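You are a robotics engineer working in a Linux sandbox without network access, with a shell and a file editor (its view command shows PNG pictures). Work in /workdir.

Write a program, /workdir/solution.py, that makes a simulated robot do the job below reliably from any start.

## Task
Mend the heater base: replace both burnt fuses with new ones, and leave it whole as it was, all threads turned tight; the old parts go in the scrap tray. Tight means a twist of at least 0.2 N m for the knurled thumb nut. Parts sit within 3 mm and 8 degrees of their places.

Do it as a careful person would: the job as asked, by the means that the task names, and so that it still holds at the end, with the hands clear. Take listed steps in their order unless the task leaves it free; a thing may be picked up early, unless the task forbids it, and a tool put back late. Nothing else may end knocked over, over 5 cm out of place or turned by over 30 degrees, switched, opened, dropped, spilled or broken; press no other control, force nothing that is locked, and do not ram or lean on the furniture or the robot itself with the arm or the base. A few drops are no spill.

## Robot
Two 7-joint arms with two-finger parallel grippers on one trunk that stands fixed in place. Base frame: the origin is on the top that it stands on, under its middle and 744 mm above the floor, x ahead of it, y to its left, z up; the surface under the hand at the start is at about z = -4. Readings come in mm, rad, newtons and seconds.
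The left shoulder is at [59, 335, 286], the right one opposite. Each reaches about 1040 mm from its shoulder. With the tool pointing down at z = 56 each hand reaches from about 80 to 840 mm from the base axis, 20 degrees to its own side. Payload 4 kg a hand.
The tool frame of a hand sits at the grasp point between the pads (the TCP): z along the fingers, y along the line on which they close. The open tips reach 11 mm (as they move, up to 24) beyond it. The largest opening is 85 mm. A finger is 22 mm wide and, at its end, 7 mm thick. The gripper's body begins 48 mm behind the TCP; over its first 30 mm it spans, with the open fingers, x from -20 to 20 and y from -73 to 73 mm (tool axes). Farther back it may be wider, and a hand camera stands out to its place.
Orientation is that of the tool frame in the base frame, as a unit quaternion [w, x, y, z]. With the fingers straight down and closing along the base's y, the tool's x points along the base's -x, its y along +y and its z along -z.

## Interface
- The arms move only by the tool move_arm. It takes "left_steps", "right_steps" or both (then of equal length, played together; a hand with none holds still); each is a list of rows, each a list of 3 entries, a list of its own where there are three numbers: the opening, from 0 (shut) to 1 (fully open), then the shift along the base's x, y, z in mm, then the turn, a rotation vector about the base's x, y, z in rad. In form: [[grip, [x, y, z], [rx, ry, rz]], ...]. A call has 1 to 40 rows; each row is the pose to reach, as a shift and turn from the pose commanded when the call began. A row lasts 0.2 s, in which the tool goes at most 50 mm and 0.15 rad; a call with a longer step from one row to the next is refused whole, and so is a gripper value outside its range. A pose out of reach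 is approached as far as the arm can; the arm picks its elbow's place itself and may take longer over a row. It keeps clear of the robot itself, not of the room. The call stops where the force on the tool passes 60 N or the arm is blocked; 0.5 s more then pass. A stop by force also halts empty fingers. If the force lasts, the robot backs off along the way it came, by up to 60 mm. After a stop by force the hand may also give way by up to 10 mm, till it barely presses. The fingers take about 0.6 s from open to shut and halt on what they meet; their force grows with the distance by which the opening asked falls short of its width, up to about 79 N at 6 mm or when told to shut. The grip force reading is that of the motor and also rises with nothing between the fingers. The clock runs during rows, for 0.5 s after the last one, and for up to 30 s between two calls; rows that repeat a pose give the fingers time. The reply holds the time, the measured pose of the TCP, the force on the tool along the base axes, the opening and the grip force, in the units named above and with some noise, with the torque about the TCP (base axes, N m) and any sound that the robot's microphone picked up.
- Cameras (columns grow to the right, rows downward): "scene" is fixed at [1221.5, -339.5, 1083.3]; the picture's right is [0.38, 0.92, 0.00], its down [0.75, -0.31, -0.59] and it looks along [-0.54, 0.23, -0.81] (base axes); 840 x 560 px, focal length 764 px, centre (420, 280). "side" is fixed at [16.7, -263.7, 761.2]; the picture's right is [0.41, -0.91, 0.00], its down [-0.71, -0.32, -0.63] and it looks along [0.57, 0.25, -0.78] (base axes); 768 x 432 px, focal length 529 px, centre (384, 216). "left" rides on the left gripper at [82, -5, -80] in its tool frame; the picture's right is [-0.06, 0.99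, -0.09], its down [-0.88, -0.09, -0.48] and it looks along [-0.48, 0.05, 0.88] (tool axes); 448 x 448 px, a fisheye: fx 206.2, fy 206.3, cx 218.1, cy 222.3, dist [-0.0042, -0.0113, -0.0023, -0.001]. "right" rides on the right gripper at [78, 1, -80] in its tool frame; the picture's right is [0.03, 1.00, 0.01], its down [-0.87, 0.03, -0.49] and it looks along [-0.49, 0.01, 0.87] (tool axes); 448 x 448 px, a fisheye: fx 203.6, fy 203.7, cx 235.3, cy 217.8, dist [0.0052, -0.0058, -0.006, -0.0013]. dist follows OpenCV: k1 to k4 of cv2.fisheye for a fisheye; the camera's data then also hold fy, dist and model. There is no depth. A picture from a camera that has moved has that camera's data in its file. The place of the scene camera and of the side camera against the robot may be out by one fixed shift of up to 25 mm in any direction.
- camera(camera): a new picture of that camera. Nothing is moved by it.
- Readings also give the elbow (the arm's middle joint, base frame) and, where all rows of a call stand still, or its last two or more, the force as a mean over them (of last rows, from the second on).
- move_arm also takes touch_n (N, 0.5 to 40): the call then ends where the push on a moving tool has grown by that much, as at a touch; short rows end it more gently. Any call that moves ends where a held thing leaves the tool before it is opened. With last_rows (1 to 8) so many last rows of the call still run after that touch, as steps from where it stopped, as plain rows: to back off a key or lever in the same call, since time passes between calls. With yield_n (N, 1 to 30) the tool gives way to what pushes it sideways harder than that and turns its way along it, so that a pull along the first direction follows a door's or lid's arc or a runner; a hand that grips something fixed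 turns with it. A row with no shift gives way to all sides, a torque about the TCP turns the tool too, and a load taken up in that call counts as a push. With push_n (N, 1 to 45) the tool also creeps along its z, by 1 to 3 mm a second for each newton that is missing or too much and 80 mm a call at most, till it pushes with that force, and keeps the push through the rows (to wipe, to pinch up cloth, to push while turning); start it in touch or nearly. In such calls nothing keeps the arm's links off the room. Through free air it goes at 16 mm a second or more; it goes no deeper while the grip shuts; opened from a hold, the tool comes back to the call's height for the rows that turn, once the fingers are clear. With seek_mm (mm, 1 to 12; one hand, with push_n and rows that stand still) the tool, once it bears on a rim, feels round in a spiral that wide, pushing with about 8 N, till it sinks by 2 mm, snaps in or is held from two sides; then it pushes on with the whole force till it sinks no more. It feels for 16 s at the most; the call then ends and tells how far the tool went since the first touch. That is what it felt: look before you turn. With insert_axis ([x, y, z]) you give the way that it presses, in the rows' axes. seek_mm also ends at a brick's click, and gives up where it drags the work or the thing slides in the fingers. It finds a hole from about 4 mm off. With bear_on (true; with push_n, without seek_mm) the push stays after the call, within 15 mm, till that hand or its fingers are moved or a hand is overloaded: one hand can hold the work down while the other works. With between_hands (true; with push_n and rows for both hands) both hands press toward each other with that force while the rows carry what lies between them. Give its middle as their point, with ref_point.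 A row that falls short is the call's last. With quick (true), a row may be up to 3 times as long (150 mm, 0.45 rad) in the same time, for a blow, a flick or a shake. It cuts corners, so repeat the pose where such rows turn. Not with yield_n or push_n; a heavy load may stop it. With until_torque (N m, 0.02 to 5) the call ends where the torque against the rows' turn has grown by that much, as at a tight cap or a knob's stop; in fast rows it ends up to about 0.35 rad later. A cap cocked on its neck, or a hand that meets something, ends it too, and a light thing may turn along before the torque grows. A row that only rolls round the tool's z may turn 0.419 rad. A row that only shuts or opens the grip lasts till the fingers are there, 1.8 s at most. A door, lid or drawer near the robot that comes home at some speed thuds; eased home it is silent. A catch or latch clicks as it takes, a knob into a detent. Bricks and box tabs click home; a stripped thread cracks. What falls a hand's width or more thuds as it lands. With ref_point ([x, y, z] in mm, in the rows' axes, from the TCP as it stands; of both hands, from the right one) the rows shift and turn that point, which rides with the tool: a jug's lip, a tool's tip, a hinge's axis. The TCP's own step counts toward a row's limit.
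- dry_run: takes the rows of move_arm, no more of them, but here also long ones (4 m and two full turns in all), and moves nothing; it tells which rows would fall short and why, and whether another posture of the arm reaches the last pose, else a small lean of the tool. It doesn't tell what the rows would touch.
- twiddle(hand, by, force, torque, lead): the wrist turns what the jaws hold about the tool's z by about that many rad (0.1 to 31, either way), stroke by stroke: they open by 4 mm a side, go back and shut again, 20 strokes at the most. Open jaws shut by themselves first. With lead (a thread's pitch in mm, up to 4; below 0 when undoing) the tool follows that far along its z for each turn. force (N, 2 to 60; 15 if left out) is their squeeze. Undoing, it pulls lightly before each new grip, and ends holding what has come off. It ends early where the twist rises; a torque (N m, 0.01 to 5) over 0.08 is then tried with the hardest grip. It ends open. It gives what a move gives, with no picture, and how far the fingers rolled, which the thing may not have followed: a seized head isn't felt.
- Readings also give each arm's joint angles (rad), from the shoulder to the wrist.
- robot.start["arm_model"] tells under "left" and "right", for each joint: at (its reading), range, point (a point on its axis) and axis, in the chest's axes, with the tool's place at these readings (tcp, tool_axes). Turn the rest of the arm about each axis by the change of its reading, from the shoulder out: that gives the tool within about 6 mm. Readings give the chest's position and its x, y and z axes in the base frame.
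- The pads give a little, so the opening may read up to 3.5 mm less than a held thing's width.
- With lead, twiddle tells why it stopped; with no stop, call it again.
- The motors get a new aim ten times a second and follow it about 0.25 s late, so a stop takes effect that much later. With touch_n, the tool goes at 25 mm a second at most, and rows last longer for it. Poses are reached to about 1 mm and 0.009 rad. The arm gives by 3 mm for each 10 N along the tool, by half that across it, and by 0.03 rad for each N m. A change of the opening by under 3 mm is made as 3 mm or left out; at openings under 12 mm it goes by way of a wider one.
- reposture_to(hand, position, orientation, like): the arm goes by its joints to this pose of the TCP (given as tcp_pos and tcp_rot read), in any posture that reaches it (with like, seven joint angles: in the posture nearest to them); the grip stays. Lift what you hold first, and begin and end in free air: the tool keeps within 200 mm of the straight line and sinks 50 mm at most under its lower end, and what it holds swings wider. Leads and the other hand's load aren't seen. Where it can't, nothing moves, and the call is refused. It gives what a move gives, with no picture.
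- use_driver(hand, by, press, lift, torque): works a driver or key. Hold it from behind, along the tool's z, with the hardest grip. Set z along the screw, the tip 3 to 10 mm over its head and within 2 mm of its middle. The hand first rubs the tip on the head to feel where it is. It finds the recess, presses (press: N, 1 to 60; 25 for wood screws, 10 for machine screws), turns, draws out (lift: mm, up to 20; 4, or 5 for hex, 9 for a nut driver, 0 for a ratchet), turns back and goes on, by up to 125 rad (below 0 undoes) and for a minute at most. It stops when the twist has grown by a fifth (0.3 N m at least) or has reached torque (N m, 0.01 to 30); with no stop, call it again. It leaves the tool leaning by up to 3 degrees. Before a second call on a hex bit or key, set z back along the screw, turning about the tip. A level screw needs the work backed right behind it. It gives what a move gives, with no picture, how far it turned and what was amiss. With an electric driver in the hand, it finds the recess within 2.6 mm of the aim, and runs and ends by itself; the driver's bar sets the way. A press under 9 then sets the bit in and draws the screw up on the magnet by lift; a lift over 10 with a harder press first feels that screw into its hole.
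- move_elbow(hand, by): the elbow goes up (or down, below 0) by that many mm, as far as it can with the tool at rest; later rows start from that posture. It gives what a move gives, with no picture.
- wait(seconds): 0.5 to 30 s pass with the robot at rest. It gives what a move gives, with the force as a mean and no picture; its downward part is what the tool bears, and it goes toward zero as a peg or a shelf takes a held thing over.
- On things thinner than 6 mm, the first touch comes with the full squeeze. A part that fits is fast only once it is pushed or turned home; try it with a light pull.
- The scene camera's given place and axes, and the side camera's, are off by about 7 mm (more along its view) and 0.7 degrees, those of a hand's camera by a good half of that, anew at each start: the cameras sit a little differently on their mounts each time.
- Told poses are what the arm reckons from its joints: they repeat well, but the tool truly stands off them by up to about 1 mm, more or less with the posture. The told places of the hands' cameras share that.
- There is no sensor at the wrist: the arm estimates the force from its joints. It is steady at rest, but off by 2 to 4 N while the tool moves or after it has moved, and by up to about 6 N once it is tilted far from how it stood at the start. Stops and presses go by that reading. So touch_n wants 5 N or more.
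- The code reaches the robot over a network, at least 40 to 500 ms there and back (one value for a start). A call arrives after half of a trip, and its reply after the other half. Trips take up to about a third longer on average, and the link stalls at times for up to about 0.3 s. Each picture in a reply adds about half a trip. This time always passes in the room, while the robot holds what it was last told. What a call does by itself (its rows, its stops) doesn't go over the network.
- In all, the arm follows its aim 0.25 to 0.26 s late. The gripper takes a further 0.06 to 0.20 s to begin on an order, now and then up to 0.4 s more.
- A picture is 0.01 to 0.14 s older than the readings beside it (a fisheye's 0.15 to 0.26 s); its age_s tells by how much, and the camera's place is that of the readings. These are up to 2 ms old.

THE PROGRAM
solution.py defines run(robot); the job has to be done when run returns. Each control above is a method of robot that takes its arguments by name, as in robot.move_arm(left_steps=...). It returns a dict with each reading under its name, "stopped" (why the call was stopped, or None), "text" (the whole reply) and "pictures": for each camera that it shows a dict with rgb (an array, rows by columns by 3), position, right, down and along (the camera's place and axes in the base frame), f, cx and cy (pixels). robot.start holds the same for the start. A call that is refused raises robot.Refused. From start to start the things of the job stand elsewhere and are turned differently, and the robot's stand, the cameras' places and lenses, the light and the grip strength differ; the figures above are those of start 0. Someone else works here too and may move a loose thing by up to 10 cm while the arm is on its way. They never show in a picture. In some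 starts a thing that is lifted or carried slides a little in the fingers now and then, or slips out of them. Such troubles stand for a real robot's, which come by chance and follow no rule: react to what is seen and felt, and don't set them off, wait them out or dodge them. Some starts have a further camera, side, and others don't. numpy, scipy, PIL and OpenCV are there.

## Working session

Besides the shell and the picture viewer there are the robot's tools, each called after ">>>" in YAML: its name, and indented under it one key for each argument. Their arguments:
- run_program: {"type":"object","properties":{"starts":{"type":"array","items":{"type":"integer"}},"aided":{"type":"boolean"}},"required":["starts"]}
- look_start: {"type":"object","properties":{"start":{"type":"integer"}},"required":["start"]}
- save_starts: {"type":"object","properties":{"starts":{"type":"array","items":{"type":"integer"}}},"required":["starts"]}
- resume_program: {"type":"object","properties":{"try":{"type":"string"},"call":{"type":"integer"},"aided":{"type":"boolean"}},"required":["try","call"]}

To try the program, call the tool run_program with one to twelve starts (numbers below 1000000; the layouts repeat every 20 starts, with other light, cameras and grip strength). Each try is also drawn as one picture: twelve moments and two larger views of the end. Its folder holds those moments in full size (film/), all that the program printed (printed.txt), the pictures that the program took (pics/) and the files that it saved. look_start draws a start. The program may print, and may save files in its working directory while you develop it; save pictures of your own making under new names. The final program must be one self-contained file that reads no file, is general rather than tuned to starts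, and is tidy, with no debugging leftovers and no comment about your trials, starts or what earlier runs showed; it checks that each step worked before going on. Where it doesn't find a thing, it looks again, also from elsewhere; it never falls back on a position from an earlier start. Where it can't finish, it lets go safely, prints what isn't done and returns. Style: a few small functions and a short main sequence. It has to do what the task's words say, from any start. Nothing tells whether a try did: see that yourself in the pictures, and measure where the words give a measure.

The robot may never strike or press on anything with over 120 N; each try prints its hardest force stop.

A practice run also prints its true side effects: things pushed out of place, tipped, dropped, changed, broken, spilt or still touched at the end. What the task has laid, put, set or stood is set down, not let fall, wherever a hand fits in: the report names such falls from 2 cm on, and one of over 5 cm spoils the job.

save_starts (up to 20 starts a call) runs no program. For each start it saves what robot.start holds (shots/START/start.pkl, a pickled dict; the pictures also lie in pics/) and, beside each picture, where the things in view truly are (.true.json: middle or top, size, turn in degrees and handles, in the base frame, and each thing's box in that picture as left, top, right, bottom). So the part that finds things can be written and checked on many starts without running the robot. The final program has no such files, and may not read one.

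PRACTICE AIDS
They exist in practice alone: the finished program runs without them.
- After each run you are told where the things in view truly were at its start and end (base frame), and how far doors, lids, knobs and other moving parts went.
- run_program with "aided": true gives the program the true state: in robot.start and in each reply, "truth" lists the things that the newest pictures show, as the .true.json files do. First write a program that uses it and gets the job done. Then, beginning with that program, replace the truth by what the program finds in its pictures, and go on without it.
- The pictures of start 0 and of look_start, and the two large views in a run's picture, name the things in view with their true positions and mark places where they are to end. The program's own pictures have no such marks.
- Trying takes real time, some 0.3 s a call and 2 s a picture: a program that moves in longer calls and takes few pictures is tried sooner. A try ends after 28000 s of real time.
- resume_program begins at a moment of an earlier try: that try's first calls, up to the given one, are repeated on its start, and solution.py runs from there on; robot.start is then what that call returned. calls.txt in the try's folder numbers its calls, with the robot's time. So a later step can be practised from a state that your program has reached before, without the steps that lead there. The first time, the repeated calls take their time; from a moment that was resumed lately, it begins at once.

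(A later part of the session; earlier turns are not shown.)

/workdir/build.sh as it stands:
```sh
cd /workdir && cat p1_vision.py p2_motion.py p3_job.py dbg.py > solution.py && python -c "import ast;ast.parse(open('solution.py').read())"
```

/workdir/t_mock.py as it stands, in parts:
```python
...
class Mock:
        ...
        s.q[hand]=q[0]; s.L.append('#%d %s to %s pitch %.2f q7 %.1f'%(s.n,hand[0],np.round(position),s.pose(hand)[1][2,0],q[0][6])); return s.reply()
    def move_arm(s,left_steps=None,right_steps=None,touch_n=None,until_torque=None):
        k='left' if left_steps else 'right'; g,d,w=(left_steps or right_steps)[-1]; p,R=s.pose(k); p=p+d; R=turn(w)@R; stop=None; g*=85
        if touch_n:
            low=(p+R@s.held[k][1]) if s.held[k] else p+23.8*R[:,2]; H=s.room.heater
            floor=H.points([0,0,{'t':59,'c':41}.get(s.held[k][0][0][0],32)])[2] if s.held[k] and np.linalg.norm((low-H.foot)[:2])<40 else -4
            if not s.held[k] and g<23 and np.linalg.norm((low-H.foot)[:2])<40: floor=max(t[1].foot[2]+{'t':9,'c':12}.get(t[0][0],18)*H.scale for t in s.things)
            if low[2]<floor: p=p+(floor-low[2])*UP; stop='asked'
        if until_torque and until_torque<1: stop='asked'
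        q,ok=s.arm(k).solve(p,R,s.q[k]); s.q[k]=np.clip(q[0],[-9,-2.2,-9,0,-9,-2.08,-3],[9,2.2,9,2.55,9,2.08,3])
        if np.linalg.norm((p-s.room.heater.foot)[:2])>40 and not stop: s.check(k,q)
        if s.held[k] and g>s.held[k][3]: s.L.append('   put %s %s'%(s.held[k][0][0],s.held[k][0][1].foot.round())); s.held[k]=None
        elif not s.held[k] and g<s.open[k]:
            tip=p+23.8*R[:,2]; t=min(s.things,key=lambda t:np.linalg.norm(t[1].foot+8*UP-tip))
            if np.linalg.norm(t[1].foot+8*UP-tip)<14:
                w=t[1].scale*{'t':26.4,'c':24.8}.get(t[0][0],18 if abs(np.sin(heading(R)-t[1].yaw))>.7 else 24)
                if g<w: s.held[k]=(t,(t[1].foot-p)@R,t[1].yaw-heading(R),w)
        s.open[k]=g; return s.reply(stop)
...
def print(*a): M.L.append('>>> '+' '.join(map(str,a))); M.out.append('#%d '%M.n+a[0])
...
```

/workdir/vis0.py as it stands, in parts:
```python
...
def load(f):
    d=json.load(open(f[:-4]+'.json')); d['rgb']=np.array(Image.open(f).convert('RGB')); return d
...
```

>>> run_program:
  starts: [132,133,134,135,136,137,138,139,140,141,142,143]

```text
start 132: the program ran to its end; ended at 768 s after 411 calls; force stops 0; side effects: none; picture: runs/028_start132/film.png
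truly, at the start (base frame, mm): clamp bar middle [476.0, -21.0, 42.0], turned -7.0 degrees; new fuse middle [193.0, 118.0, 1.0], turned -55.0 degrees; new fuse middle [221.0, 11.0, 1.0], turned 89.0 degrees; knurled thumb nut middle [476.0, -21.0, 56.0], turned -7.0 degrees; burnt fuse middle [473.0, -47.0, 35.0], turned -7.0 degrees; scrap tray top [725.0, -144.0, -4.0], turned 11.0 degrees; leaflet middle [595.0, 226.0, 120.0], turned 3.0 degrees; coffee maker heater base middle [439.0, -17.0, 35.0], turned -7.0 degrees; scrap tray middle [725.0, -144.0, 7.0], turned 11.0 degrees
truly, at the end (base frame, mm): clamp bar middle [477.0, -23.0, 42.0], turned -8.0 degrees; new fuse middle [473.0, -47.0, 35.0], turned -8.0 degrees; new fuse middle [480.0, 4.0, 35.0], turned 172.0 degrees; knurled thumb nut middle [476.0, -22.0, 56.0], turned -106.0 degrees; burnt fuse middle [738.0, -167.0, 5.0], turned -60.0 degrees; burnt fuse middle [727.0, -114.0, 5.0], turned -60.0 degrees; scrap tray top [725.0, -144.0, -4.0], turned 11.0 degrees; coffee maker heater base middle [439.0, -17.0, 35.0], turned -8.0 degrees; leaflet middle [595.0, 226.0, 120.0], turned 3.0 degrees; scrap tray middle [725.0, -144.0, 7.0], turned 11.0 degrees

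start 133: the program ran to its end; ended at 957 s after 428 calls; force stops 0; side effects: none; picture: runs/028_start133/film.png
truly, at the start (base frame, mm): clamp bar middle [266.0, 39.0, 42.0], turned -142.0 degrees; new fuse middle [486.0, 102.0, 6.0], turned 34.0 degrees; new fuse middle [570.0, 144.0, 6.0], turned 148.0 degrees; knurled thumb nut middle [266.0, 39.0, 56.0], turned 24.0 degrees; burnt fuse middle [252.0, 57.0, 37.0], turned -142.0 degrees; scrap tray top [100.0, -110.0, 1.0], turned -140.0 degrees; leaflet middle [506.0, -82.0, 122.0], turned -146.0 degrees; coffee maker heater base middle [292.0, 60.0, 36.0], turned -142.0 degrees; scrap tray middle [100.0, -110.0, 13.0], turned -140.0 degrees
truly, at the end (base frame, mm): clamp bar middle [265.0, 39.0, 42.0], turned -143.0 degrees; new fuse middle [251.0, 57.0, 36.0], turned 37.0 degrees; new fuse middle [279.0, 21.0, 37.0], turned -143.0 degrees; knurled thumb nut middle [266.0, 39.0, 55.0], turned 2.0 degrees; burnt fuse middle [89.0, -87.0, 10.0], turned 90.0 degrees; burnt fuse middle [117.0, -124.0, 10.0], turned -180.0 degrees; scrap tray top [100.0, -110.0, 1.0], turned -140.0 degrees; coffee maker heater base middle [292.0, 59.0, 36.0], turned -143.0 degrees; leaflet middle [506.0, -82.0, 122.0], turned -146.0 degrees; scrap tray middle [100.0, -110.0, 13.0], turned -140.0 degrees
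new fuse: the fingers missed it

start 134: the program ran to its end; ended at 958 s after 444 calls; force stops 0; side effects: none; picture: runs/028_start134/film.png
truly, at the start (base frame, mm): clamp bar middle [224.0, 199.0, 40.0], turned -99.0 degrees; new fuse middle [298.0, 398.0, 5.0], turned -23.0 degrees; new fuse middle [241.0, 419.0, 5.0], turned 175.0 degrees; knurled thumb nut middle [224.0, 199.0, 54.0], turned 43.0 degrees; scrap tray top [178.0, 22.0, 0.0], turned -77.0 degrees; leaflet middle [511.0, 114.0, 120.0], turned -95.0 degrees; scrap tray middle [178.0, 22.0, 12.0], turned -77.0 degrees; coffee maker heater base middle [229.0, 231.0, 34.0], turned -99.0 degrees
truly, at the end (base frame, mm): clamp bar middle [224.0, 200.0, 40.0], turned -100.0 degrees; new fuse middle [246.0, 196.0, 35.0], turned -99.0 degrees; new fuse middle [202.0, 203.0, 34.0], turned 81.0 degrees; knurled thumb nut middle [223.0, 199.0, 53.0], turned 25.0 degrees; burnt fuse middle [201.0, 32.0, 9.0], turned -120.0 degrees; burnt fuse middle [162.0, 22.0, 9.0], turned -120.0 degrees; scrap tray top [178.0, 22.0, 0.0], turned -77.0 degrees; coffee maker heater base middle [229.0, 232.0, 34.0], turned -99.0 degrees; scrap tray middle [178.0, 22.0, 12.0], turned -77.0 degrees; leaflet middle [511.0, 114.0, 120.0], turned -95.0 degrees

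start 135: the program ran to its end; ended at 1151 s after 569 calls; force stops 0; side effects: none; picture: runs/028_start135/film.png
truly, at the start (base frame, mm): clamp bar middle [302.0, 256.0, 42.0], turned -90.0 degrees; new fuse middle [321.0, 591.0, 5.0], turned 98.0 degrees; new fuse middle [174.0, 418.0, 5.0], turned -102.0 degrees; knurled thumb nut middle [302.0, 256.0, 56.0], turned 79.0 degrees; burnt fuse middle [279.0, 256.0, 36.0], turned -90.0 degrees; scrap tray top [238.0, 20.0, 1.0], turned -93.0 degrees; scrap tray middle [238.0, 20.0, 13.0], turned -93.0 degrees; leaflet middle [549.0, 267.0, 128.0], turned -102.0 degrees; coffee maker heater base middle [302.0, 289.0, 35.0], turned -90.0 degrees
truly, at the end (base frame, mm): clamp bar middle [302.0, 257.0, 41.0], turned -91.0 degrees; new fuse middle [325.0, 256.0, 36.0], turned 89.0 degrees; new fuse middle [279.0, 257.0, 36.0], turned -91.0 degrees; knurled thumb nut middle [302.0, 256.0, 54.0], turned -150.0 degrees; burnt fuse middle [211.0, 25.0, 10.0], turned -60.0 degrees; burnt fuse middle [276.0, 19.0, 10.0], turned -60.0 degrees; scrap tray top [238.0, 20.0, 1.0], turned -93.0 degrees; coffee maker heater base middle [302.0, 290.0, 35.0], turned -91.0 degrees; leaflet middle [549.0, 267.0, 128.0], turned -102.0 degrees; scrap tray middle [238.0, 20.0, 13.0], turned -93.0 degrees
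clamp bar: the fingers missed it
clamp bar: it did not go into its seat

start 136: the program ran to its end; ended at 837 s after 435 calls; force stops 0; side effects: none; picture: runs/028_start136/film.png
truly, at the start (base frame, mm): clamp bar middle [432.0, 38.0, 41.0], turned -173.0 degrees; new fuse middle [790.0, 50.0, 4.0], turned -1.0 degrees; new fuse middle [723.0, 23.0, 4.0], turned 153.0 degrees; knurled thumb nut middle [432.0, 38.0, 54.0], turned -173.0 degrees; burnt fuse middle [429.0, 62.0, 35.0], turned -173.0 degrees; scrap tray top [198.0, -81.0, -1.0], turned 171.0 degrees; leaflet middle [512.0, -220.0, 136.0], turned -171.0 degrees; coffee maker heater base middle [466.0, 43.0, 34.0], turned -173.0 degrees; scrap tray middle [198.0, -81.0, 10.0], turned 171.0 degrees
truly, at the end (base frame, mm): clamp bar middle [432.0, 38.0, 41.0], turned -173.0 degrees; new fuse middle [429.0, 62.0, 35.0], turned 7.0 degrees; new fuse middle [435.0, 16.0, 35.0], turned -173.0 degrees; knurled thumb nut middle [432.0, 39.0, 54.0], turned -86.0 degrees; burnt fuse middle [204.0, -58.0, 8.0], turned -180.0 degrees; burnt fuse middle [195.0, -116.0, 8.0], turned 180.0 degrees; scrap tray top [198.0, -81.0, -1.0], turned 171.0 degrees; coffee maker heater base middle [466.0, 43.0, 34.0], turned -173.0 degrees; leaflet middle [512.0, -220.0, 136.0], turned -171.0 degrees; scrap tray middle [198.0, -81.0, 10.0], turned 171.0 degrees
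new fuse: the fingers missed it

start 137: the program ran to its end; ended at 870 s after 415 calls; force stops 0; side effects: none; picture: runs/028_start137/film.png
truly, at the start (base frame, mm): clamp bar middle [263.0, 127.0, 40.0], turned -91.0 degrees; new fuse middle [287.0, 349.0, 3.0], turned -13.0 degrees; new fuse middle [139.0, 173.0, 3.0], turned -82.0 degrees; knurled thumb nut middle [263.0, 127.0, 54.0], turned 154.0 degrees; burnt fuse middle [286.0, 127.0, 34.0], turned -91.0 degrees; scrap tray top [161.0, -109.0, -2.0], turned -87.0 degrees; leaflet middle [475.0, -9.0, 132.0], turned -91.0 degrees; coffee maker heater base middle [263.0, 161.0, 33.0], turned -91.0 degrees; scrap tray middle [161.0, -109.0, 9.0], turned -87.0 degrees
truly, at the end (base frame, mm): clamp bar middle [262.0, 126.0, 39.0], turned -91.0 degrees; new fuse middle [239.0, 127.0, 34.0], turned -91.0 degrees; new fuse middle [285.0, 126.0, 34.0], turned -91.0 degrees; knurled thumb nut middle [262.0, 127.0, 53.0], turned 72.0 degrees; burnt fuse middle [192.0, -105.0, 7.0], turned -60.0 degrees; burnt fuse middle [145.0, -112.0, 7.0], turned -60.0 degrees; scrap tray top [161.0, -109.0, -2.0], turned -87.0 degrees; coffee maker heater base middle [263.0, 161.0, 33.0], turned -91.0 degrees; leaflet middle [475.0, -9.0, 132.0], turned -91.0 degrees; scrap tray middle [161.0, -109.0, 9.0], turned -87.0 degrees

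start 138: the program ran to its end; ended at 836 s after 442 calls; force stops 0; side effects: none; picture: runs/028_start138/film.png
truly, at the start (base frame, mm): clamp bar middle [350.0, -70.0, 45.0], turned -102.0 degrees; new fuse middle [253.0, 200.0, 6.0], turned -42.0 degrees; new fuse middle [367.0, 171.0, 6.0], turned 163.0 degrees; knurled thumb nut middle [350.0, -70.0, 58.0], turned -102.0 degrees; burnt fuse middle [326.0, -65.0, 38.0], turned -102.0 degrees; scrap tray top [332.0, -236.0, 0.0], turned -91.0 degrees; leaflet middle [615.0, -98.0, 134.0], turned -107.0 degrees; scrap tray middle [332.0, -236.0, 11.0], turned -91.0 degrees; coffee maker heater base middle [357.0, -35.0, 38.0], turned -102.0 degrees
truly, at the end (base frame, mm): clamp bar middle [350.0, -71.0, 44.0], turned -102.0 degrees; new fuse middle [325.0, -65.0, 38.0], turned -102.0 degrees; new fuse middle [374.0, -76.0, 38.0], turned 78.0 degrees; knurled thumb nut middle [349.0, -70.0, 58.0], turned -115.0 degrees; burnt fuse middle [371.0, -240.0, 9.0], turned -120.0 degrees; burnt fuse middle [327.0, -234.0, 9.0], turned -119.0 degrees; scrap tray top [332.0, -236.0, 0.0], turned -91.0 degrees; coffee maker heater base middle [357.0, -35.0, 38.0], turned -103.0 degrees; scrap tray middle [332.0, -236.0, 11.0], turned -91.0 degrees; leaflet middle [615.0, -98.0, 134.0], turned -107.0 degrees

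start 139: the program ran to its end; ended at 1045 s after 519 calls; force stops 0; side effects: none; picture: runs/028_start139/film.png
truly, at the start (base frame, mm): clamp bar middle [254.0, 248.0, 44.0], turned -98.0 degrees; new fuse middle [264.0, 438.0, 7.0], turned 16.0 degrees; new fuse middle [223.0, 574.0, 7.0], turned 78.0 degrees; knurled thumb nut middle [254.0, 248.0, 57.0], turned -98.0 degrees; burnt fuse middle [231.0, 251.0, 38.0], turned -98.0 degrees; scrap tray top [194.0, -27.0, 3.0], turned -114.0 degrees; leaflet middle [478.0, 228.0, 123.0], turned -110.0 degrees; coffee maker heater base middle [259.0, 282.0, 38.0], turned -98.0 degrees; scrap tray middle [194.0, -27.0, 14.0], turned -114.0 degrees
truly, at the end (base frame, mm): clamp bar middle [254.0, 248.0, 44.0], turned -98.0 degrees; new fuse middle [231.0, 252.0, 38.0], turned 82.0 degrees; new fuse middle [278.0, 245.0, 39.0], turned -98.0 degrees; knurled thumb nut middle [254.0, 249.0, 57.0], turned 93.0 degrees; burnt fuse middle [218.0, -36.0, 11.0], turned -150.0 degrees; burnt fuse middle [174.0, -15.0, 11.0], turned -150.0 degrees; scrap tray top [194.0, -27.0, 3.0], turned -114.0 degrees; coffee maker heater base middle [259.0, 282.0, 38.0], turned -98.0 degrees; leaflet middle [478.0, 228.0, 123.0], turned -110.0 degrees; scrap tray middle [194.0, -27.0, 14.0], turned -114.0 degrees
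new fuse: the fingers missed it
clamp bar: it is not seen where it lay

start 140: the program ran to its end; ended at 986 s after 509 calls; force stops 0; side effects: none; picture: runs/028_start140/film.png
truly, at the start (base frame, mm): clamp bar middle [567.0, 16.0, 41.0], turned 0.0 degrees; new fuse middle [234.0, -56.0, 4.0], turned 105.0 degrees; new fuse middle [418.0, 138.0, 4.0], turned 160.0 degrees; knurled thumb nut middle [567.0, 16.0, 55.0], turned -109.0 degrees; scrap tray top [807.0, -125.0, -1.0], turned 21.0 degrees; leaflet middle [557.0, 295.0, 135.0], turned 4.0 degrees; coffee maker heater base middle [533.0, 16.0, 34.0], turned 0.0 degrees
truly, at the end (base frame, mm): clamp bar middle [567.0, 16.0, 41.0], turned 0.0 degrees; new fuse middle [567.0, -8.0, 35.0], turned 180.0 degrees; new fuse middle [567.0, 39.0, 35.0], turned 180.0 degrees; knurled thumb nut middle [567.0, 16.0, 54.0], turned 34.0 degrees; burnt fuse middle [820.0, -148.0, 8.0], turned -90.0 degrees; burnt fuse middle [798.0, -105.0, 8.0], turned -59.0 degrees; scrap tray top [807.0, -125.0, -1.0], turned 21.0 degrees; coffee maker heater base middle [533.0, 16.0, 34.0], turned 0.0 degrees; leaflet middle [557.0, 295.0, 135.0], turned 4.0 degrees; scrap tray middle [807.0, -125.0, 10.0], turned 21.0 degrees
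clamp bar: the fingers missed it
clamp bar: it did not go into its seat

start 141: the program ran to its end; ended at 922 s after 474 calls; force stops 0; side effects: none; picture: runs/028_start141/film.png
truly, at the start (base frame, mm): clamp bar middle [222.0, 23.0, 46.0], turned -146.0 degrees; new fuse middle [298.0, -94.0, 5.0], turned -115.0 degrees; new fuse middle [508.0, 202.0, 5.0], turned -31.0 degrees; knurled thumb nut middle [222.0, 23.0, 61.0], turned 128.0 degrees; burnt fuse middle [236.0, 2.0, 39.0], turned -146.0 degrees; scrap tray top [117.0, -183.0, 0.0], turned -149.0 degrees; leaflet middle [425.0, -210.0, 122.0], turned -150.0 degrees; coffee maker heater base middle [253.0, 44.0, 39.0], turned -146.0 degrees
truly, at the end (base frame, mm): clamp bar middle [221.0, 24.0, 46.0], turned -147.0 degrees; new fuse middle [236.0, 3.0, 39.0], turned 33.0 degrees; knurled thumb nut middle [222.0, 24.0, 60.0], turned 14.0 degrees; burnt fuse middle [130.0, -203.0, 9.0], turned -150.0 degrees; burnt fuse middle [105.0, -166.0, 9.0], turned -120.0 degrees; scrap tray top [117.0, -183.0, 0.0], turned -149.0 degrees; coffee maker heater base middle [253.0, 44.0, 39.0], turned -146.0 degrees; leaflet middle [425.0, -210.0, 122.0], turned -150.0 degrees; scrap tray middle [117.0, -183.0, 11.0], turned -149.0 degrees
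thumb nut: the fingers missed it

start 142: the simulator could not run this start; take another

start 143: the program ran to its end; ended at 802 s after 433 calls; force stops 0; side effects: none; picture: runs/028_start143/film.png
truly, at the start (base frame, mm): clamp bar middle [428.0, 23.0, 46.0], turned -174.0 degrees; new fuse middle [508.0, 146.0, 8.0], turned -86.0 degrees; new fuse middle [620.0, -56.0, 8.0], turned -34.0 degrees; knurled thumb nut middle [428.0, 23.0, 60.0], turned -40.0 degrees; burnt fuse middle [426.0, 47.0, 40.0], turned -174.0 degrees; scrap tray top [156.0, 77.0, 4.0], turned 179.0 degrees; leaflet middle [495.0, -209.0, 135.0], turned -176.0 degrees; coffee maker heater base middle [462.0, 27.0, 39.0], turned -174.0 degrees
truly, at the end (base frame, mm): clamp bar middle [428.0, 24.0, 46.0], turned -175.0 degrees; new fuse middle [426.0, 47.0, 40.0], turned 6.0 degrees; new fuse middle [431.0, 0.0, 40.0], turned 6.0 degrees; knurled thumb nut middle [428.0, 24.0, 59.0], turned -58.0 degrees; burnt fuse middle [154.0, 98.0, 12.0], turned -150.0 degrees; burnt fuse middle [156.0, 58.0, 12.0], turned -150.0 degrees; scrap tray top [156.0, 77.0, 4.0], turned 179.0 degrees; coffee maker heater base middle [462.0, 27.0, 39.0], turned -174.0 degrees; leaflet middle [495.0, -209.0, 135.0], turned -176.0 degrees; scrap tray middle [156.0, 77.0, 15.0], turned 179.0 degrees
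```

```bash
cd /workdir; for s in 135 140 141; do ls runs/028_start$s/pics/*.png | xargs -n1 basename | tail -26 | tr '\n' ' '; echo; done; cat sheet.py | head -20
```

```text
321_right.png 325_right.png 330_right.png 340_left.png 349_scene.png 350_side.png 374_right.png 377_right.png 388_right.png 406_right.png 409_right.png 420_right.png 422_right.png 430_scene.png 431_side.png 439_right.png 442_right.png 454_right.png 461_scene.png 462_side.png 474_right.png 477_right.png 489_right.png 505_right.png 508_right.png 518_right.png 
252_right.png 255_right.png 264_right.png 281_right.png 290_scene.png 291_side.png 300_right.png 303_right.png 316_right.png 333_right.png 336_right.png 346_right.png 348_right.png 357_scene.png 358_side.png 366_right.png 369_right.png 379_right.png 386_scene.png 387_side.png 397_right.png 400_right.png 410_right.png 426_right.png 429_right.png 440_right.png 
247_left.png 254_left.png 257_left.png 261_left.png 271_left.png 287_left.png 291_left.png 293_left.png 294_scene.png 295_side.png 300_left.png 302_left.png 305_left.png 317_left.png 332_left.png 336_left.png 347_left.png 363_left.png 366_left.png 376_left.png 378_left.png 387_scene.png 388_side.png 396_left.png 399_left.png 408_left.png 
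import sys
from PIL import Image, ImageDraw
# usage: sheet.py out cols scale [crop=l,t,r,b] files...
out,cols,scale=sys.argv[1],int(sys.argv[2]),float(sys.argv[3]); fs=sys.argv[4:]
crop=None
if fs[0].startswith('crop='): crop=tuple(map(int,fs[0][5:].split(','))); fs=fs[1:]
ims=[]
for f in fs:
    im=Image.open(f).convert('RGB')
    if crop: im=im.crop(crop)
    im=im.resize((int(im.width*scale),int(im.height*scale)),Image.BICUBIC)
    p=f.split('/'); ImageDraw.Draw(im).text((3,3),(p[1]+' ' if len(p)>2 else '')+p[-1],fill=(255,0,255)); ims.append(im)
w=max(i.width for i in ims);h=max(i.height for i in ims)
W=Image.new('RGB',(w*cols,h*((len(ims)+cols-1)//cols)))
for k,im in enumerate(ims): W.paste(im,(w*(k%cols),h*(k//cols)))
W.save(out)
```

```bash
cd /workdir && python3 sheet.py tmp/s135.png 4 0.8 $(for n in 409 420 422 439 442 454 477 489; do echo runs/028_start135/pics/${n}_right.png; done) $(for n in 336 346 348 366 369 379 400 410; do echo runs/028_start140/pics/${n}_right.png; done)
```

```text
(no output)
```

View /workdir/tmp/s135.png

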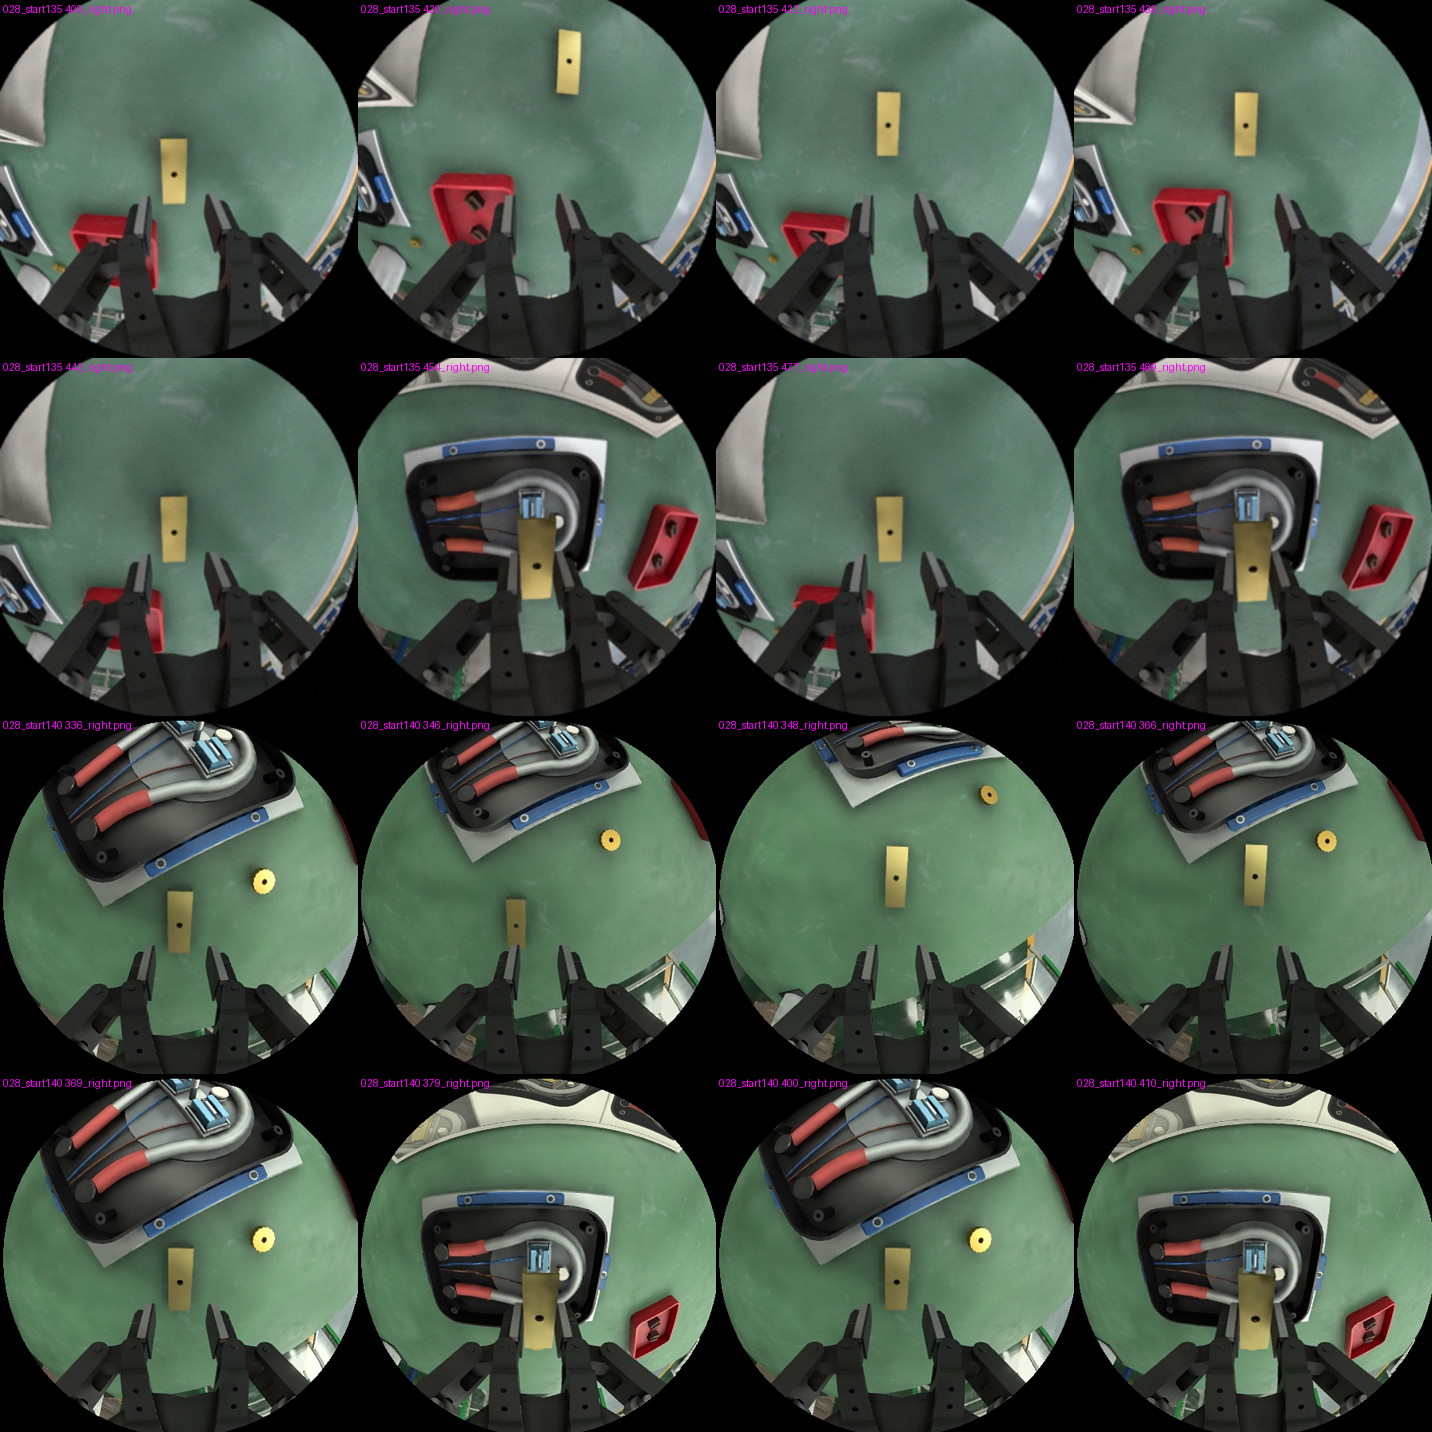

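```bash
cd /workdir && sed -n '442,461p;477,498p' runs/028_start135/calls.txt | awk '{printf "%s:%.1f%s ", $1,$2-p,substr($4,1,1); p=$2} END{print ""}'; sed -n '369,386p;400,419p' runs/028_start140/calls.txt | awk '{printf "%s:%.1f%s ", $1,$2-p,substr($4,1,1); p=$2} END{print ""}'; cat runs/028_start135/pics/454_right.json; cat > t_hole.py <<'EOF'
exec(open('p1_vision.py').read())
import json,sys
from PIL import Image
np.set_printoptions(suppress=True,precision=2)
def pic(r,n):
    p=json.load(open('runs/%s/pics/%s.json'%(r,n))); p['rgb']=np.array(Image.open('runs/%s/pics/%s.png'%(r,n)).convert('RGB')); return p
for r,ns in (('028_start135',(442,454,477,489)),('028_start140',(369,379,400,410))):
    for k,n in enumerate(ns):
        p=pic(r,'%d_right'%n); g=p['rgb'][...,0].astype(float)
        v0=(258 if r[-1]=='5' else 300) if k%2 else (217 if r[-1]=='5' else 255); u0=221
        w=g[v0-12:v0+12,u0-10:u0+12]; m=np.clip((np.median(w)*.8-w)/(np.median(w)*.5),0,1); lab,_=ndimage.label(m>0); m*=lab==lab.flat[ndimage.gaussian_filter(w,1.5).argmin()]
        print(r,n,np.array(ndimage.center_of_mass(m))[::-1]+[u0-10,v0-12],m.sum().round(),np.array(p['position']),np.round(p['along'],4).tolist())
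EOF
python3 t_hole.py
```

```text
442:864.1m 443:1.1m 444:3.3m 445:1.9m 446:1.3m 447:1.5m 448:1.5m 449:1.1r 450:1.9m 451:1.2m 452:2.1m 453:1.5m 454:2.2r 455:2.1r 456:0.2c 457:1.7m 458:1.3r 459:0.2c 460:1.8m 461:2.0m 477:27.8m 478:1.5m 479:3.9m 480:1.5m 481:4.1m 482:1.5m 483:3.9m 484:1.5m 485:3.9m 486:1.5m 487:4.0m 488:1.5m 489:3.9m 490:1.5m 491:4.0m 492:1.3m 493:3.9m 494:1.5m 495:3.9m 496:1.5m 497:3.9m 498:1.5m 
369:677.4m 370:2.0m 371:1.4m 372:1.5m 373:1.6m 374:1.1r 375:1.8m 376:1.1m 377:2.1m 378:1.4m 379:1.8r 380:1.7r 381:0.2c 382:1.6m 383:1.3r 384:0.1c 385:1.2m 386:1.9m 400:23.2m 401:0.9m 402:3.9m 403:1.5m 404:3.8m 405:1.5m 406:3.9m 407:1.5m 408:3.8m 409:1.3m 410:3.9m 411:1.4m 412:3.9m 413:1.3m 414:3.8m 415:1.5m 416:3.9m 417:1.3m 418:3.8m 419:1.5m 
{"position": [380.4, 260.9, 194.8], "right": [-0.0261, -0.999, 0.0363], "down": [-0.8922, 0.0397, 0.45], "along": [-0.451, -0.0207, -0.8923], "f": 208.6, "cx": 213.1, "cy": 213.2, "fy": 208.7, "dist": [0.037, -0.0116, -0.0097, -0.0016], "model": "fisheye", "age_s": 0.211}028_start135 442 [217.58 218.01] 30.0 [478.9 -58.2 155.9] [-0.4556, -0.0052, -0.8901]
028_start135 454 [223.46 259.89] 56.0 [380.4 260.9 194.8] [-0.451, -0.0207, -0.8923]
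028_start135 477 [217.43 217.92] 31.0 [479.9 -55.4 155.2] [-0.4557, -0.0243, -0.8898]
028_start135 489 [223.65 263.66] 56.0 [382.  261.4 195.2] [-0.457, -0.0257, -0.889]
028_start140 369 [224.74 260.4 ] 37.0 [512.1 -55.  159.6] [-0.1532, -0.3197, -0.935]
028_start140 379 [226.64 305.09] 63.0 [560.3 102.1 199.6] [0.0343, -0.3511, -0.9357]
028_start140 400 [225.68 260.09] 38.0 [510.  -55.  159.9] [-0.1482, -0.3231, -0.9347]
028_start140 410 [226.8  306.09] 61.0 [560.7 101.6 198.6] [0.0339, -0.3511, -0.9357]
```

```bash
cd /workdir && for f in runs/0{18,20,22,23,24,25,26}_*/log.txt; do grep -A4 "^fit clamp" $f | grep "^fit clamp\|did not go" | tr '\n' ' ' | sed "s/fit clamp bar//g; s/>>> clamp bar: it//g; s|^|$(echo $f | cut -d/ -f2) |; s/\$/\n/"; done | cut -c1-230; sed -n '455,470p' runs/028_start135/calls.txt | tr '\n' ';'; echo; grep -A8 "^454 \|^489 " runs/028_start135/calls.txt | tr '\n' ';' | sed 's/move_arm/m/g'; echo; grep -A8 "^379 \|^410 " runs/028_start140/calls.txt | tr '\n' ';'| sed 's/move_arm/m/g'; head -3 runs/028_start135/calls.txt
```

```text
018_start64  [-0.55 -0.02  2.66]  did not go into its seat  [-0.69 -0.51  0.37] 
018_start65  [-0.2   0.19  0.27] 
018_start66  [-0.7  -0.54  0.14] 
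018_start67  [-0.31  0.09  0.19] 
018_start68  [-0.43 -0.14  0.34] 
018_start70  [-0.45  0.43  0.32] 
018_start71  [-0.27  0.23  0.23] 
018_start72  [0.48 0.45 0.64] 
018_start74  [-0.52  0.48  0.39] 
018_start75  [-0.37  0.65  0.3 ] 
018_start79  [-0.72  0.52  0.27] 
020_start80  [0.28 0.13 0.44]  [ 0.68 -0.27  0.44] 
020_start81  [0.06 0.39 0.5 ]  [0.09 0.61 0.6 ] 
020_start82  [0.57 0.51 0.1 ]  [0.71 0.48 0.2 ] 
020_start83  [-0.16 -0.48  0.2 ]  [-0.25 -0.38  0.2 ] 
020_start84  [-0.64  0.43  0.35]  [-0.76  0.14  0.45] 
020_start85  [-0.29 -0.66  0.45]  [-0.08 -0.44  0.35] 
020_start86  [-0.71 -0.08 -0.07]  [-0.71 -0.08  0.03] 
020_start87  [-0.08  0.37  2.66]  [0.04 0.45 2.66] 
020_start88  [0.07 0.46 0.72]  [0.21 0.6  0.72] 
020_start89  [-0.18  0.84  0.74]  [0.01 0.95 0.64] 
020_start90  [-0.53 -0.08  0.08]  [-1.11 -0.18  0.18] 
020_start91  [-0.42 -0.39  0.2 ]  [-0.65 -0.41  0.3 ] 
022_start49  [0.23 0.13 0.12]  [0.23 0.13 0.12] 
022_start51  [-0.47 -0.04  0.43]  [-0.52  0.05  0.53] 
022_start53  [ 0.07 -0.23  0.49]  [0.08 0.27 0.29] 
023_start107  [0.14 1.16 0.07]  [-0.23  1.35  0.17] 
023_start118  [ 0.64 -0.01 -0.07]  [ 0.81  0.13 -0.07] 
023_start119  [-0.57  0.17 -0.04]  [-0.71  0.45 -4.54]  did not go into its seat  [-0.27  0.34  0.56]  [-0.71  0.58 -4.14]  did not go into its seat  [-0.33  0.12  0.06]  [-0.49  0.5  -4.54]  did not go into its seat  [-0.11  0.52
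024_start104  [0.07 0.32 0.34]  [-0.15  0.37  0.34] 
024_start106  [-0.15 -0.16  0.1 ]  [-0.23 -0.1   0.2 ] 
024_start113  [0.46 0.22 0.29]  [0.5  0.43 0.29] 
024_start117  [-0.85 -0.46  0.23]  [-1.25 -0.17  0.13] 
025_start105  [-0.2  -0.62  0.52]  [-0.2  -0.62  0.52] 
025_start116  [-0.16 -0.04  0.26]  [-0.56  0.72  0.16] 
026_start103  [-0.48 -0.06  0.15]  [-0.48 -0.06  0.15] 
026_start111  [-0.42 -0.3   0.12]  [-0.47 -0.22  0.22] 
026_start119  [-0.6  -0.38  0.31]  [-0.7  -0.39 -4.69] 
455 886.8 s reposture_to;456 887.0 s camera;457 888.7 s move_arm;458 890.0 s reposture_to;459 890.2 s camera;460 892.0 s move_arm;461 894.0 s move_arm;462 895.3 s move_arm;463 897.4 s move_arm;464 898.9 s move_arm;465 900.8 s move_arm;466 902.2 s reposture_to;467 904.5 s reposture_to;468 905.4 s reposture_to;469 905.6 s camera;470 907.6 s move_arm;
454 884.7 s reposture_to;455 886.8 s reposture_to;456 887.0 s camera;457 888.7 s m;458 890.0 s reposture_to;459 890.2 s camera;460 892.0 s m;461 894.0 s m;462 895.3 s m;--;489 954.5 s m;490 956.0 s m;491 960.0 s m;492 961.3 s m;493 965.2 s m;494 966.7 s m;495 970.6 s m;496 972.1 s m;497 976.0 s m;
379 693.2 s reposture_to;380 694.9 s reposture_to;381 695.1 s camera;382 696.7 s m;383 698.0 s reposture_to;384 698.1 s camera;385 699.3 s m;386 701.2 s m;387 702.5 s m;--;410 750.4 s m;411 751.8 s m;412 755.7 s m;413 757.0 s m;414 760.8 s m;415 762.3 s m;416 766.2 s m;417 767.5 s m;418 771.3 s m;1 1.4 s reposture_to
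2 2.7 s reposture_to
3 4.0 s reposture_to
```

```bash
cd /workdir && for s in 135 140; do wc -l runs/028_start$s/calls.txt; awk '{d=$2-p; p=$2; if ($4=="camera") printf "\n%s t%.0f c ", $1,$2; else printf "%.1f%s ", d, substr($4,1,1)} END{print ""}' runs/028_start$s/calls.txt | tail -14 | cut -c1-200; done; grep -B5 -A3 "^fit clamp" runs/020_start87/log.txt | cut -c1-170
```

```text
569 runs/028_start135/calls.txt
375 t762 c 2.5r 1.2m 2.2m 1.3m 1.9m 1.5m 2.3m 
383 t776 c 
384 t776 c 1.7r 2.3m 1.1m 1.8m 1.3m 1.5m 1.4r 
392 t787 c 1.5m 1.3r 
395 t790 c 1.4m 2.1m 1.1m 1.9m 1.4m 2.3m 1.7r 1.7r 2.0r 2.1r 2.0r 
407 t810 c 1.7m 1.3m 2.1m 1.9m 2.1m 
413 t819 c 
414 t820 c 2.2r 2.2r 2.0r 1.8r 1.7r 2.3m 1.2m 1.6m 1.3m 1.6m 1.6r 
426 t839 c 1.5m 1.3r 
429 t842 c 1.4m 2.1m 1.3m 1.9m 1.3m 2.3m 1.8r 1.6r 2.1r 2.1r 2.0r 
441 t862 c 1.7m 1.1m 3.3m 1.9m 1.3m 1.5m 1.5m 1.1r 1.9m 1.2m 2.1m 1.5m 2.2r 2.1r 
456 t887 c 1.7m 1.3r 
459 t890 c 1.8m 2.0m 1.3m 2.1m 1.5m 1.9m 1.4r 2.3r 0.9r 
469 t906 c 2.0m 1.3m 2.6m 1.8m 2.3m 1.4m 0.9m 3.9m 1.5m 3.9m 1.5m 4.1m 1.5m 3.9m 1.5m 3.9m 1.5m 4.0m 1.5m 3.9m 1.5m 4.0m 1.3m 3.9m 1.5m 3.9m 1.5m 3.9m 1.5m 5.9m 1.3m 3.9m 1.5m 3.9m 1.5m 4.0m 1.5m 4.3m
509 runs/028_start140/calls.txt
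306 t586 c 2.5r 1.3m 2.0m 1.1m 1.9m 1.5m 2.2m 
314 t598 c 
315 t599 c 1.7r 2.3m 1.3m 1.8m 1.3m 1.4m 1.3r 
323 t610 c 1.4m 1.3r 
326 t613 c 1.3m 2.1m 1.3m 1.8m 1.3m 2.3m 1.4r 2.4r 1.0r 
336 t628 c 1.5m 1.1m 2.3m 3.2m 2.1m 
342 t638 c 
343 t639 c 1.3r 2.6r 1.2r 2.3m 1.3m 1.7m 1.3m 1.4m 1.4r 
353 t653 c 1.4m 1.3r 
356 t656 c 1.4m 2.1m 1.3m 1.8m 1.3m 2.2m 1.4r 2.5r 1.0r 
366 t671 c 1.7m 1.1m 3.3m 2.0m 1.4m 1.5m 1.6m 1.1r 1.8m 1.1m 2.1m 1.4m 1.8r 1.7r 
381 t695 c 1.6m 1.3r 
384 t698 c 1.2m 1.9m 1.3m 2.1m 1.4m 1.9m 1.3r 2.8r 0.9r 
394 t713 c 2.0m 1.3m 2.5m 1.7m 2.3m 1.6m 0.9m 3.9m 1.5m 3.8m 1.5m 3.9m 1.5m 3.8m 1.3m 3.9m 1.4m 3.9m 1.3m 3.8m 1.5m 3.9m 1.3m 3.8m 1.5m 4.3m 1.4m 4.0m 1.5m 3.8m 1.3m 3.9m 1.4m 3.9m 1.5m 3.9m 1.4m 3.9m
#312 pic left look<hover_over_seat<offer<insert
heater [ 0.05 -0.55] 0.63
#313 l call<follow<shift<<genexpr> t683 [417.4, 41.6, 101.0] F [1.8, 0.8, -1.2] Mz -0.04 w 25.3 46.4 q3,7 [-0.026, 0.66] 
#314 l call<follow<shift<<genexpr> t685 [416.9, 41.6, 90.0] F [1.4, 1.1, -1.1] Mz 0.01 w 25.3 47.4 q3,7 [-0.028, 0.658] 
#315 l call<follow<shift<<genexpr> t688 [417.3, 41.3, 65.4] F [0.1, 0.6, 1.2] Mz -0.04 w 25.3 47.4 q3,7 [-0.028, 0.651] stopped in row 12 (left hand): TOUCH
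fit clamp bar [-0.08  0.37  2.66]
#316 l call<follow<shift<offer t690 [417.2, 41.2, 65.4] F [1.3, 0.7, 1.2] Mz -0.13 w 25.3 47.5 q3,7 [-0.03, 0.649] stopped in row 6 (left hand): TOUCH
fit clamp bar [0.04 0.45 2.66]
#317 l call<follow<grip<release t692 [416.4, 41.5, 65.4] F [0.6, 1.8, -0.9] Mz -0.12 w 36.5 0.1 q3,7 [-0.03, 0.649] 
#318 l call<follow<rise<release t694 [416.5, 41.9, 120.6] F [0.9, 0.7, -0.3] Mz -0.08 w 36.5 0.0 q3,7 [-0.04, 0.648] 
#319 l call<follow<grip<feel_top t696 [416.8, 42.0, 120.1] F [0.3, 0.6, -0.8] Mz 0.02 w 0.0 64.2 q3,7 [-0.04, 0.649] 
```

```bash
cd /workdir && sh build.sh && tail -3 solution.py | cut -c1-80
```

```text
    return 'ERR %s %.0f tilt %s' % ((place.foot - t['centre'])[:2], np.degrees(w
def save(room):
    log('STATE', repr(dict(heater=(room.heater.foot.tolist(), float(room.heater.
```

>>> run_program:
  starts: [135,140]

```text
start 135: the program ran to its end; ended at 1197 s after 579 calls; force stops 0; side effects: none; picture: runs/029_start135/film.png
truly, at the start (base frame, mm): clamp bar middle [302.0, 256.0, 42.0], turned -90.0 degrees; new fuse middle [321.0, 591.0, 5.0], turned 98.0 degrees; new fuse middle [174.0, 418.0, 5.0], turned -102.0 degrees; knurled thumb nut middle [302.0, 256.0, 56.0], turned 79.0 degrees; burnt fuse middle [279.0, 256.0, 36.0], turned -90.0 degrees; scrap tray top [238.0, 20.0, 1.0], turned -93.0 degrees; scrap tray middle [238.0, 20.0, 13.0], turned -93.0 degrees; leaflet middle [549.0, 267.0, 128.0], turned -102.0 degrees; coffee maker heater base middle [302.0, 289.0, 35.0], turned -90.0 degrees
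truly, at the end (base frame, mm): clamp bar middle [301.0, 256.0, 41.0], turned -91.0 degrees; new fuse middle [324.0, 256.0, 36.0], turned 89.0 degrees; new fuse middle [279.0, 256.0, 36.0], turned 89.0 degrees; knurled thumb nut middle [302.0, 256.0, 54.0], turned 96.0 degrees; burnt fuse middle [276.0, 18.0, 10.0], turned -60.0 degrees; burnt fuse middle [222.0, 20.0, 10.0], turned -60.0 degrees; scrap tray top [238.0, 20.0, 1.0], turned -93.0 degrees; coffee maker heater base middle [302.0, 289.0, 35.0], turned -91.0 degrees; leaflet middle [549.0, 267.0, 128.0], turned -102.0 degrees; scrap tray middle [238.0, 20.0, 13.0], turned -93.0 degrees
#368 clamp bar: it slipped out of the fingers
#430 thumb nut: it slipped out of the fingers

start 140: the program ran to its end; ended at 894 s after 434 calls; force stops 0; side effects: none; picture: runs/029_start140/film.png
truly, at the start (base frame, mm): clamp bar middle [567.0, 16.0, 41.0], turned 0.0 degrees; new fuse middle [234.0, -56.0, 4.0], turned 105.0 degrees; new fuse middle [418.0, 138.0, 4.0], turned 160.0 degrees; knurled thumb nut middle [567.0, 16.0, 55.0], turned -109.0 degrees; scrap tray top [807.0, -125.0, -1.0], turned 21.0 degrees; leaflet middle [557.0, 295.0, 135.0], turned 4.0 degrees; coffee maker heater base middle [533.0, 16.0, 34.0], turned 0.0 degrees
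truly, at the end (base frame, mm): clamp bar middle [568.0, 15.0, 41.0], turned 0.0 degrees; new fuse middle [567.0, -7.0, 35.0], turned 180.0 degrees; new fuse middle [567.0, 39.0, 35.0], turned 180.0 degrees; knurled thumb nut middle [567.0, 16.0, 54.0], turned 41.0 degrees; burnt fuse middle [816.0, -154.0, 8.0], turned -59.0 degrees; burnt fuse middle [798.0, -100.0, 8.0], turned -60.0 degrees; scrap tray top [807.0, -125.0, -1.0], turned 21.0 degrees; coffee maker heater base middle [533.0, 16.0, 34.0], turned -1.0 degrees; leaflet middle [557.0, 295.0, 135.0], turned 4.0 degrees; scrap tray middle [807.0, -125.0, 10.0], turned 21.0 degrees
```

```bash
cd /workdir && python3 mkfinal.py && cmp solution.py old027/solution.py && echo "final restored"
for f in runs/0{20,22,23,24,25,26,29}_*/log.txt; do grep -A1 "shift<offer" $f | paste - - -  | sed -n 's/.*\(stopped in row [0-9]*\).*fit \([a-z ]*\) \[.* \([-0-9.]*\) *\].*/\2 \1/p'; done | sort -k1,2 -k6n | uniq -c; grep -h -B3 -A1 "shift<offer" runs/026_start119/log.txt runs/029_start1*/log.txt | grep -B3 "fit clamp" | cut -c1-175
```

```text
unused in point {'tool'}
unused run
long [] lines 1295
final restored
      1 clamp bar stopped in row 4
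     13 clamp bar stopped in row 5
     11 clamp bar stopped in row 6
      2 clamp bar stopped in row 7
      1 clamp bar stopped in row 8
      4 new fuse stopped in row 4
     43 new fuse stopped in row 5
     25 new fuse stopped in row 6
      4 new fuse stopped in row 7
      1 thumb nut stopped in row 4
     13 thumb nut stopped in row 5
     13 thumb nut stopped in row 6
      1 thumb nut stopped in row 7
--
#594 r call<follow<shift<<genexpr> t1286 [253.9, 247.9, 92.5] F [-0.6, 1.8, 0.3] Mz 0.17 w 24.4 19.0 q3,7 [-0.059, 1.723] 
#595 r call<follow<shift<<genexpr> t1290 [252.4, 248.7, 64.9] F [0.4, 0.5, 2.8] Mz 0.28 w 24.4 18.9 q3,7 [-0.061, 1.714] 
fit clamp bar [-0.6  -0.38  0.31]
#596 r call<follow<shift<offer t1292 [252.4, 248.8, 59.9] F [0.9, -0.3, 0.4] Mz 0.24 w 24.4 17.8 q3,7 [-0.037, 1.724] stopped in row 8 (right hand): TOUCH
fit clamp bar [-0.7  -0.39 -4.69]
--
--
#407 r call<follow<shift<<genexpr> t831 [301.9, 256.4, 89.6] F [1.0, -0.5, 0.8] Mz -0.04 w 24.0 37.6 q3,7 [-0.016, -1.185] 
#408 r call<follow<shift<<genexpr> t834 [302.3, 256.5, 62.3] F [-1.3, -2.0, 3.7] Mz -0.12 w 24.0 37.5 q3,7 [-0.014, -1.187] 
fit clamp bar [-0.04  0.5   0.23]
#409 r call<follow<shift<offer t836 [302.2, 256.5, 62.4] F [-1.2, -1.2, 1.3] Mz -0.11 w 24.0 37.6 q3,7 [-0.014, -1.185] stopped in row 6 (right hand): TOUCH
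fit clamp bar [-0.04  0.4   0.33]
--
--
#298 r call<follow<shift<<genexpr> t587 [566.9, 15.4, 89.0] F [0.3, -0.2, 0.8] Mz -0.09 w 24.0 33.4 q3,7 [-0.023, 0.965] 
#299 r call<follow<shift<<genexpr> t591 [567.3, 16.0, 61.2] F [0.9, 2.2, 2.7] Mz -0.02 w 24.0 32.8 q3,7 [-0.023, 0.96] 
fit clamp bar [0.51 0.53 0.24]
#300 r call<follow<shift<offer t592 [568.1, 16.3, 61.2] F [0.2, 2.5, 1.4] Mz -0.03 w 24.0 33.0 q3,7 [-0.026, 0.96] stopped in row 6 (right hand): TOUCH
fit clamp bar [1.32 0.83 0.24]
```

```bash
cd /workdir && grep -h "^twists" runs/029_*/log.txt; grep -n "#" solution.py | grep -v "# -----" | cut -c1-130; for s in 133 136 139; do ls runs/028_start$s/pics/*.png | xargs -n1 basename | tail -27 | tr '\n' ' ' | sed 's/.png//g'; echo; done; python3 sheet.py tmp/s141.png 3 0.9 $(for n in 317 332 347 366 376 378; do echo runs/028_start141/pics/${n}_left.png; done)
```

```text
twists [-0.13 -0.19 -0.07  0.45  0.28  0.47]
twists [-0.06 -0.1  -0.15  0.17  0.29  0.38]
161:# A pattern lists (stuff, level sets of points that show it, least credit).
364:# Balls round the half-shut hand, its cameras and the wrist: x, y, z in the tool frame, and radius.
370:# Boxes round the heater's tub, its middle and the blocks of its fixture.
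707:    lead_in: float           # how far it slides into its seat
711:    place: Place = None      # where it lies loose
712:    astray: bool = False     # it may lie anywhere in the heater
713:    fallen: bool = False     # it may have turned over
714:    toppled: bool = False    # it has turned over
715:    upended: bool = False    # it was felt to lie upside down
716:    berth: tuple = ()        # the arm that is to roll it over, and the place for that
717:    missed: tuple = ()       # yaws at which the fingers missed it
718:    hold: np.ndarray = None  # while it is held: its foot in the tool frame
719:    twist: float = 0.0       # and its yaw against the tool's
190_scene 191_side 200_right 212_right 220_right 226_right 238_right 245_right 252_right 255_right 264_right 280_right 282_right 286_right 296_right 298_right 307_scene 308_side 317_right 319_right 329_right 343_right 346_right 355_right 370_right 373_right 381_right 
170_side 184_left 191_scene 192_side 205_left 215_left 223_left 228_left 237_left 246_left 252_left 266_left 268_left 277_scene 278_side 286_left 289_left 300_left 316_left 319_left 329_left 344_left 347_left 358_left 373_left 378_left 389_left 
258_scene 259_side 271_right 275_right 287_right 306_right 309_right 311_right 314_left 327_left 335_scene 336_side 358_right 361_right 374_right 389_right 392_right 394_right 397_right 405_scene 406_side 414_right 417_right 427_right 442_right 445_right 455_right 
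```

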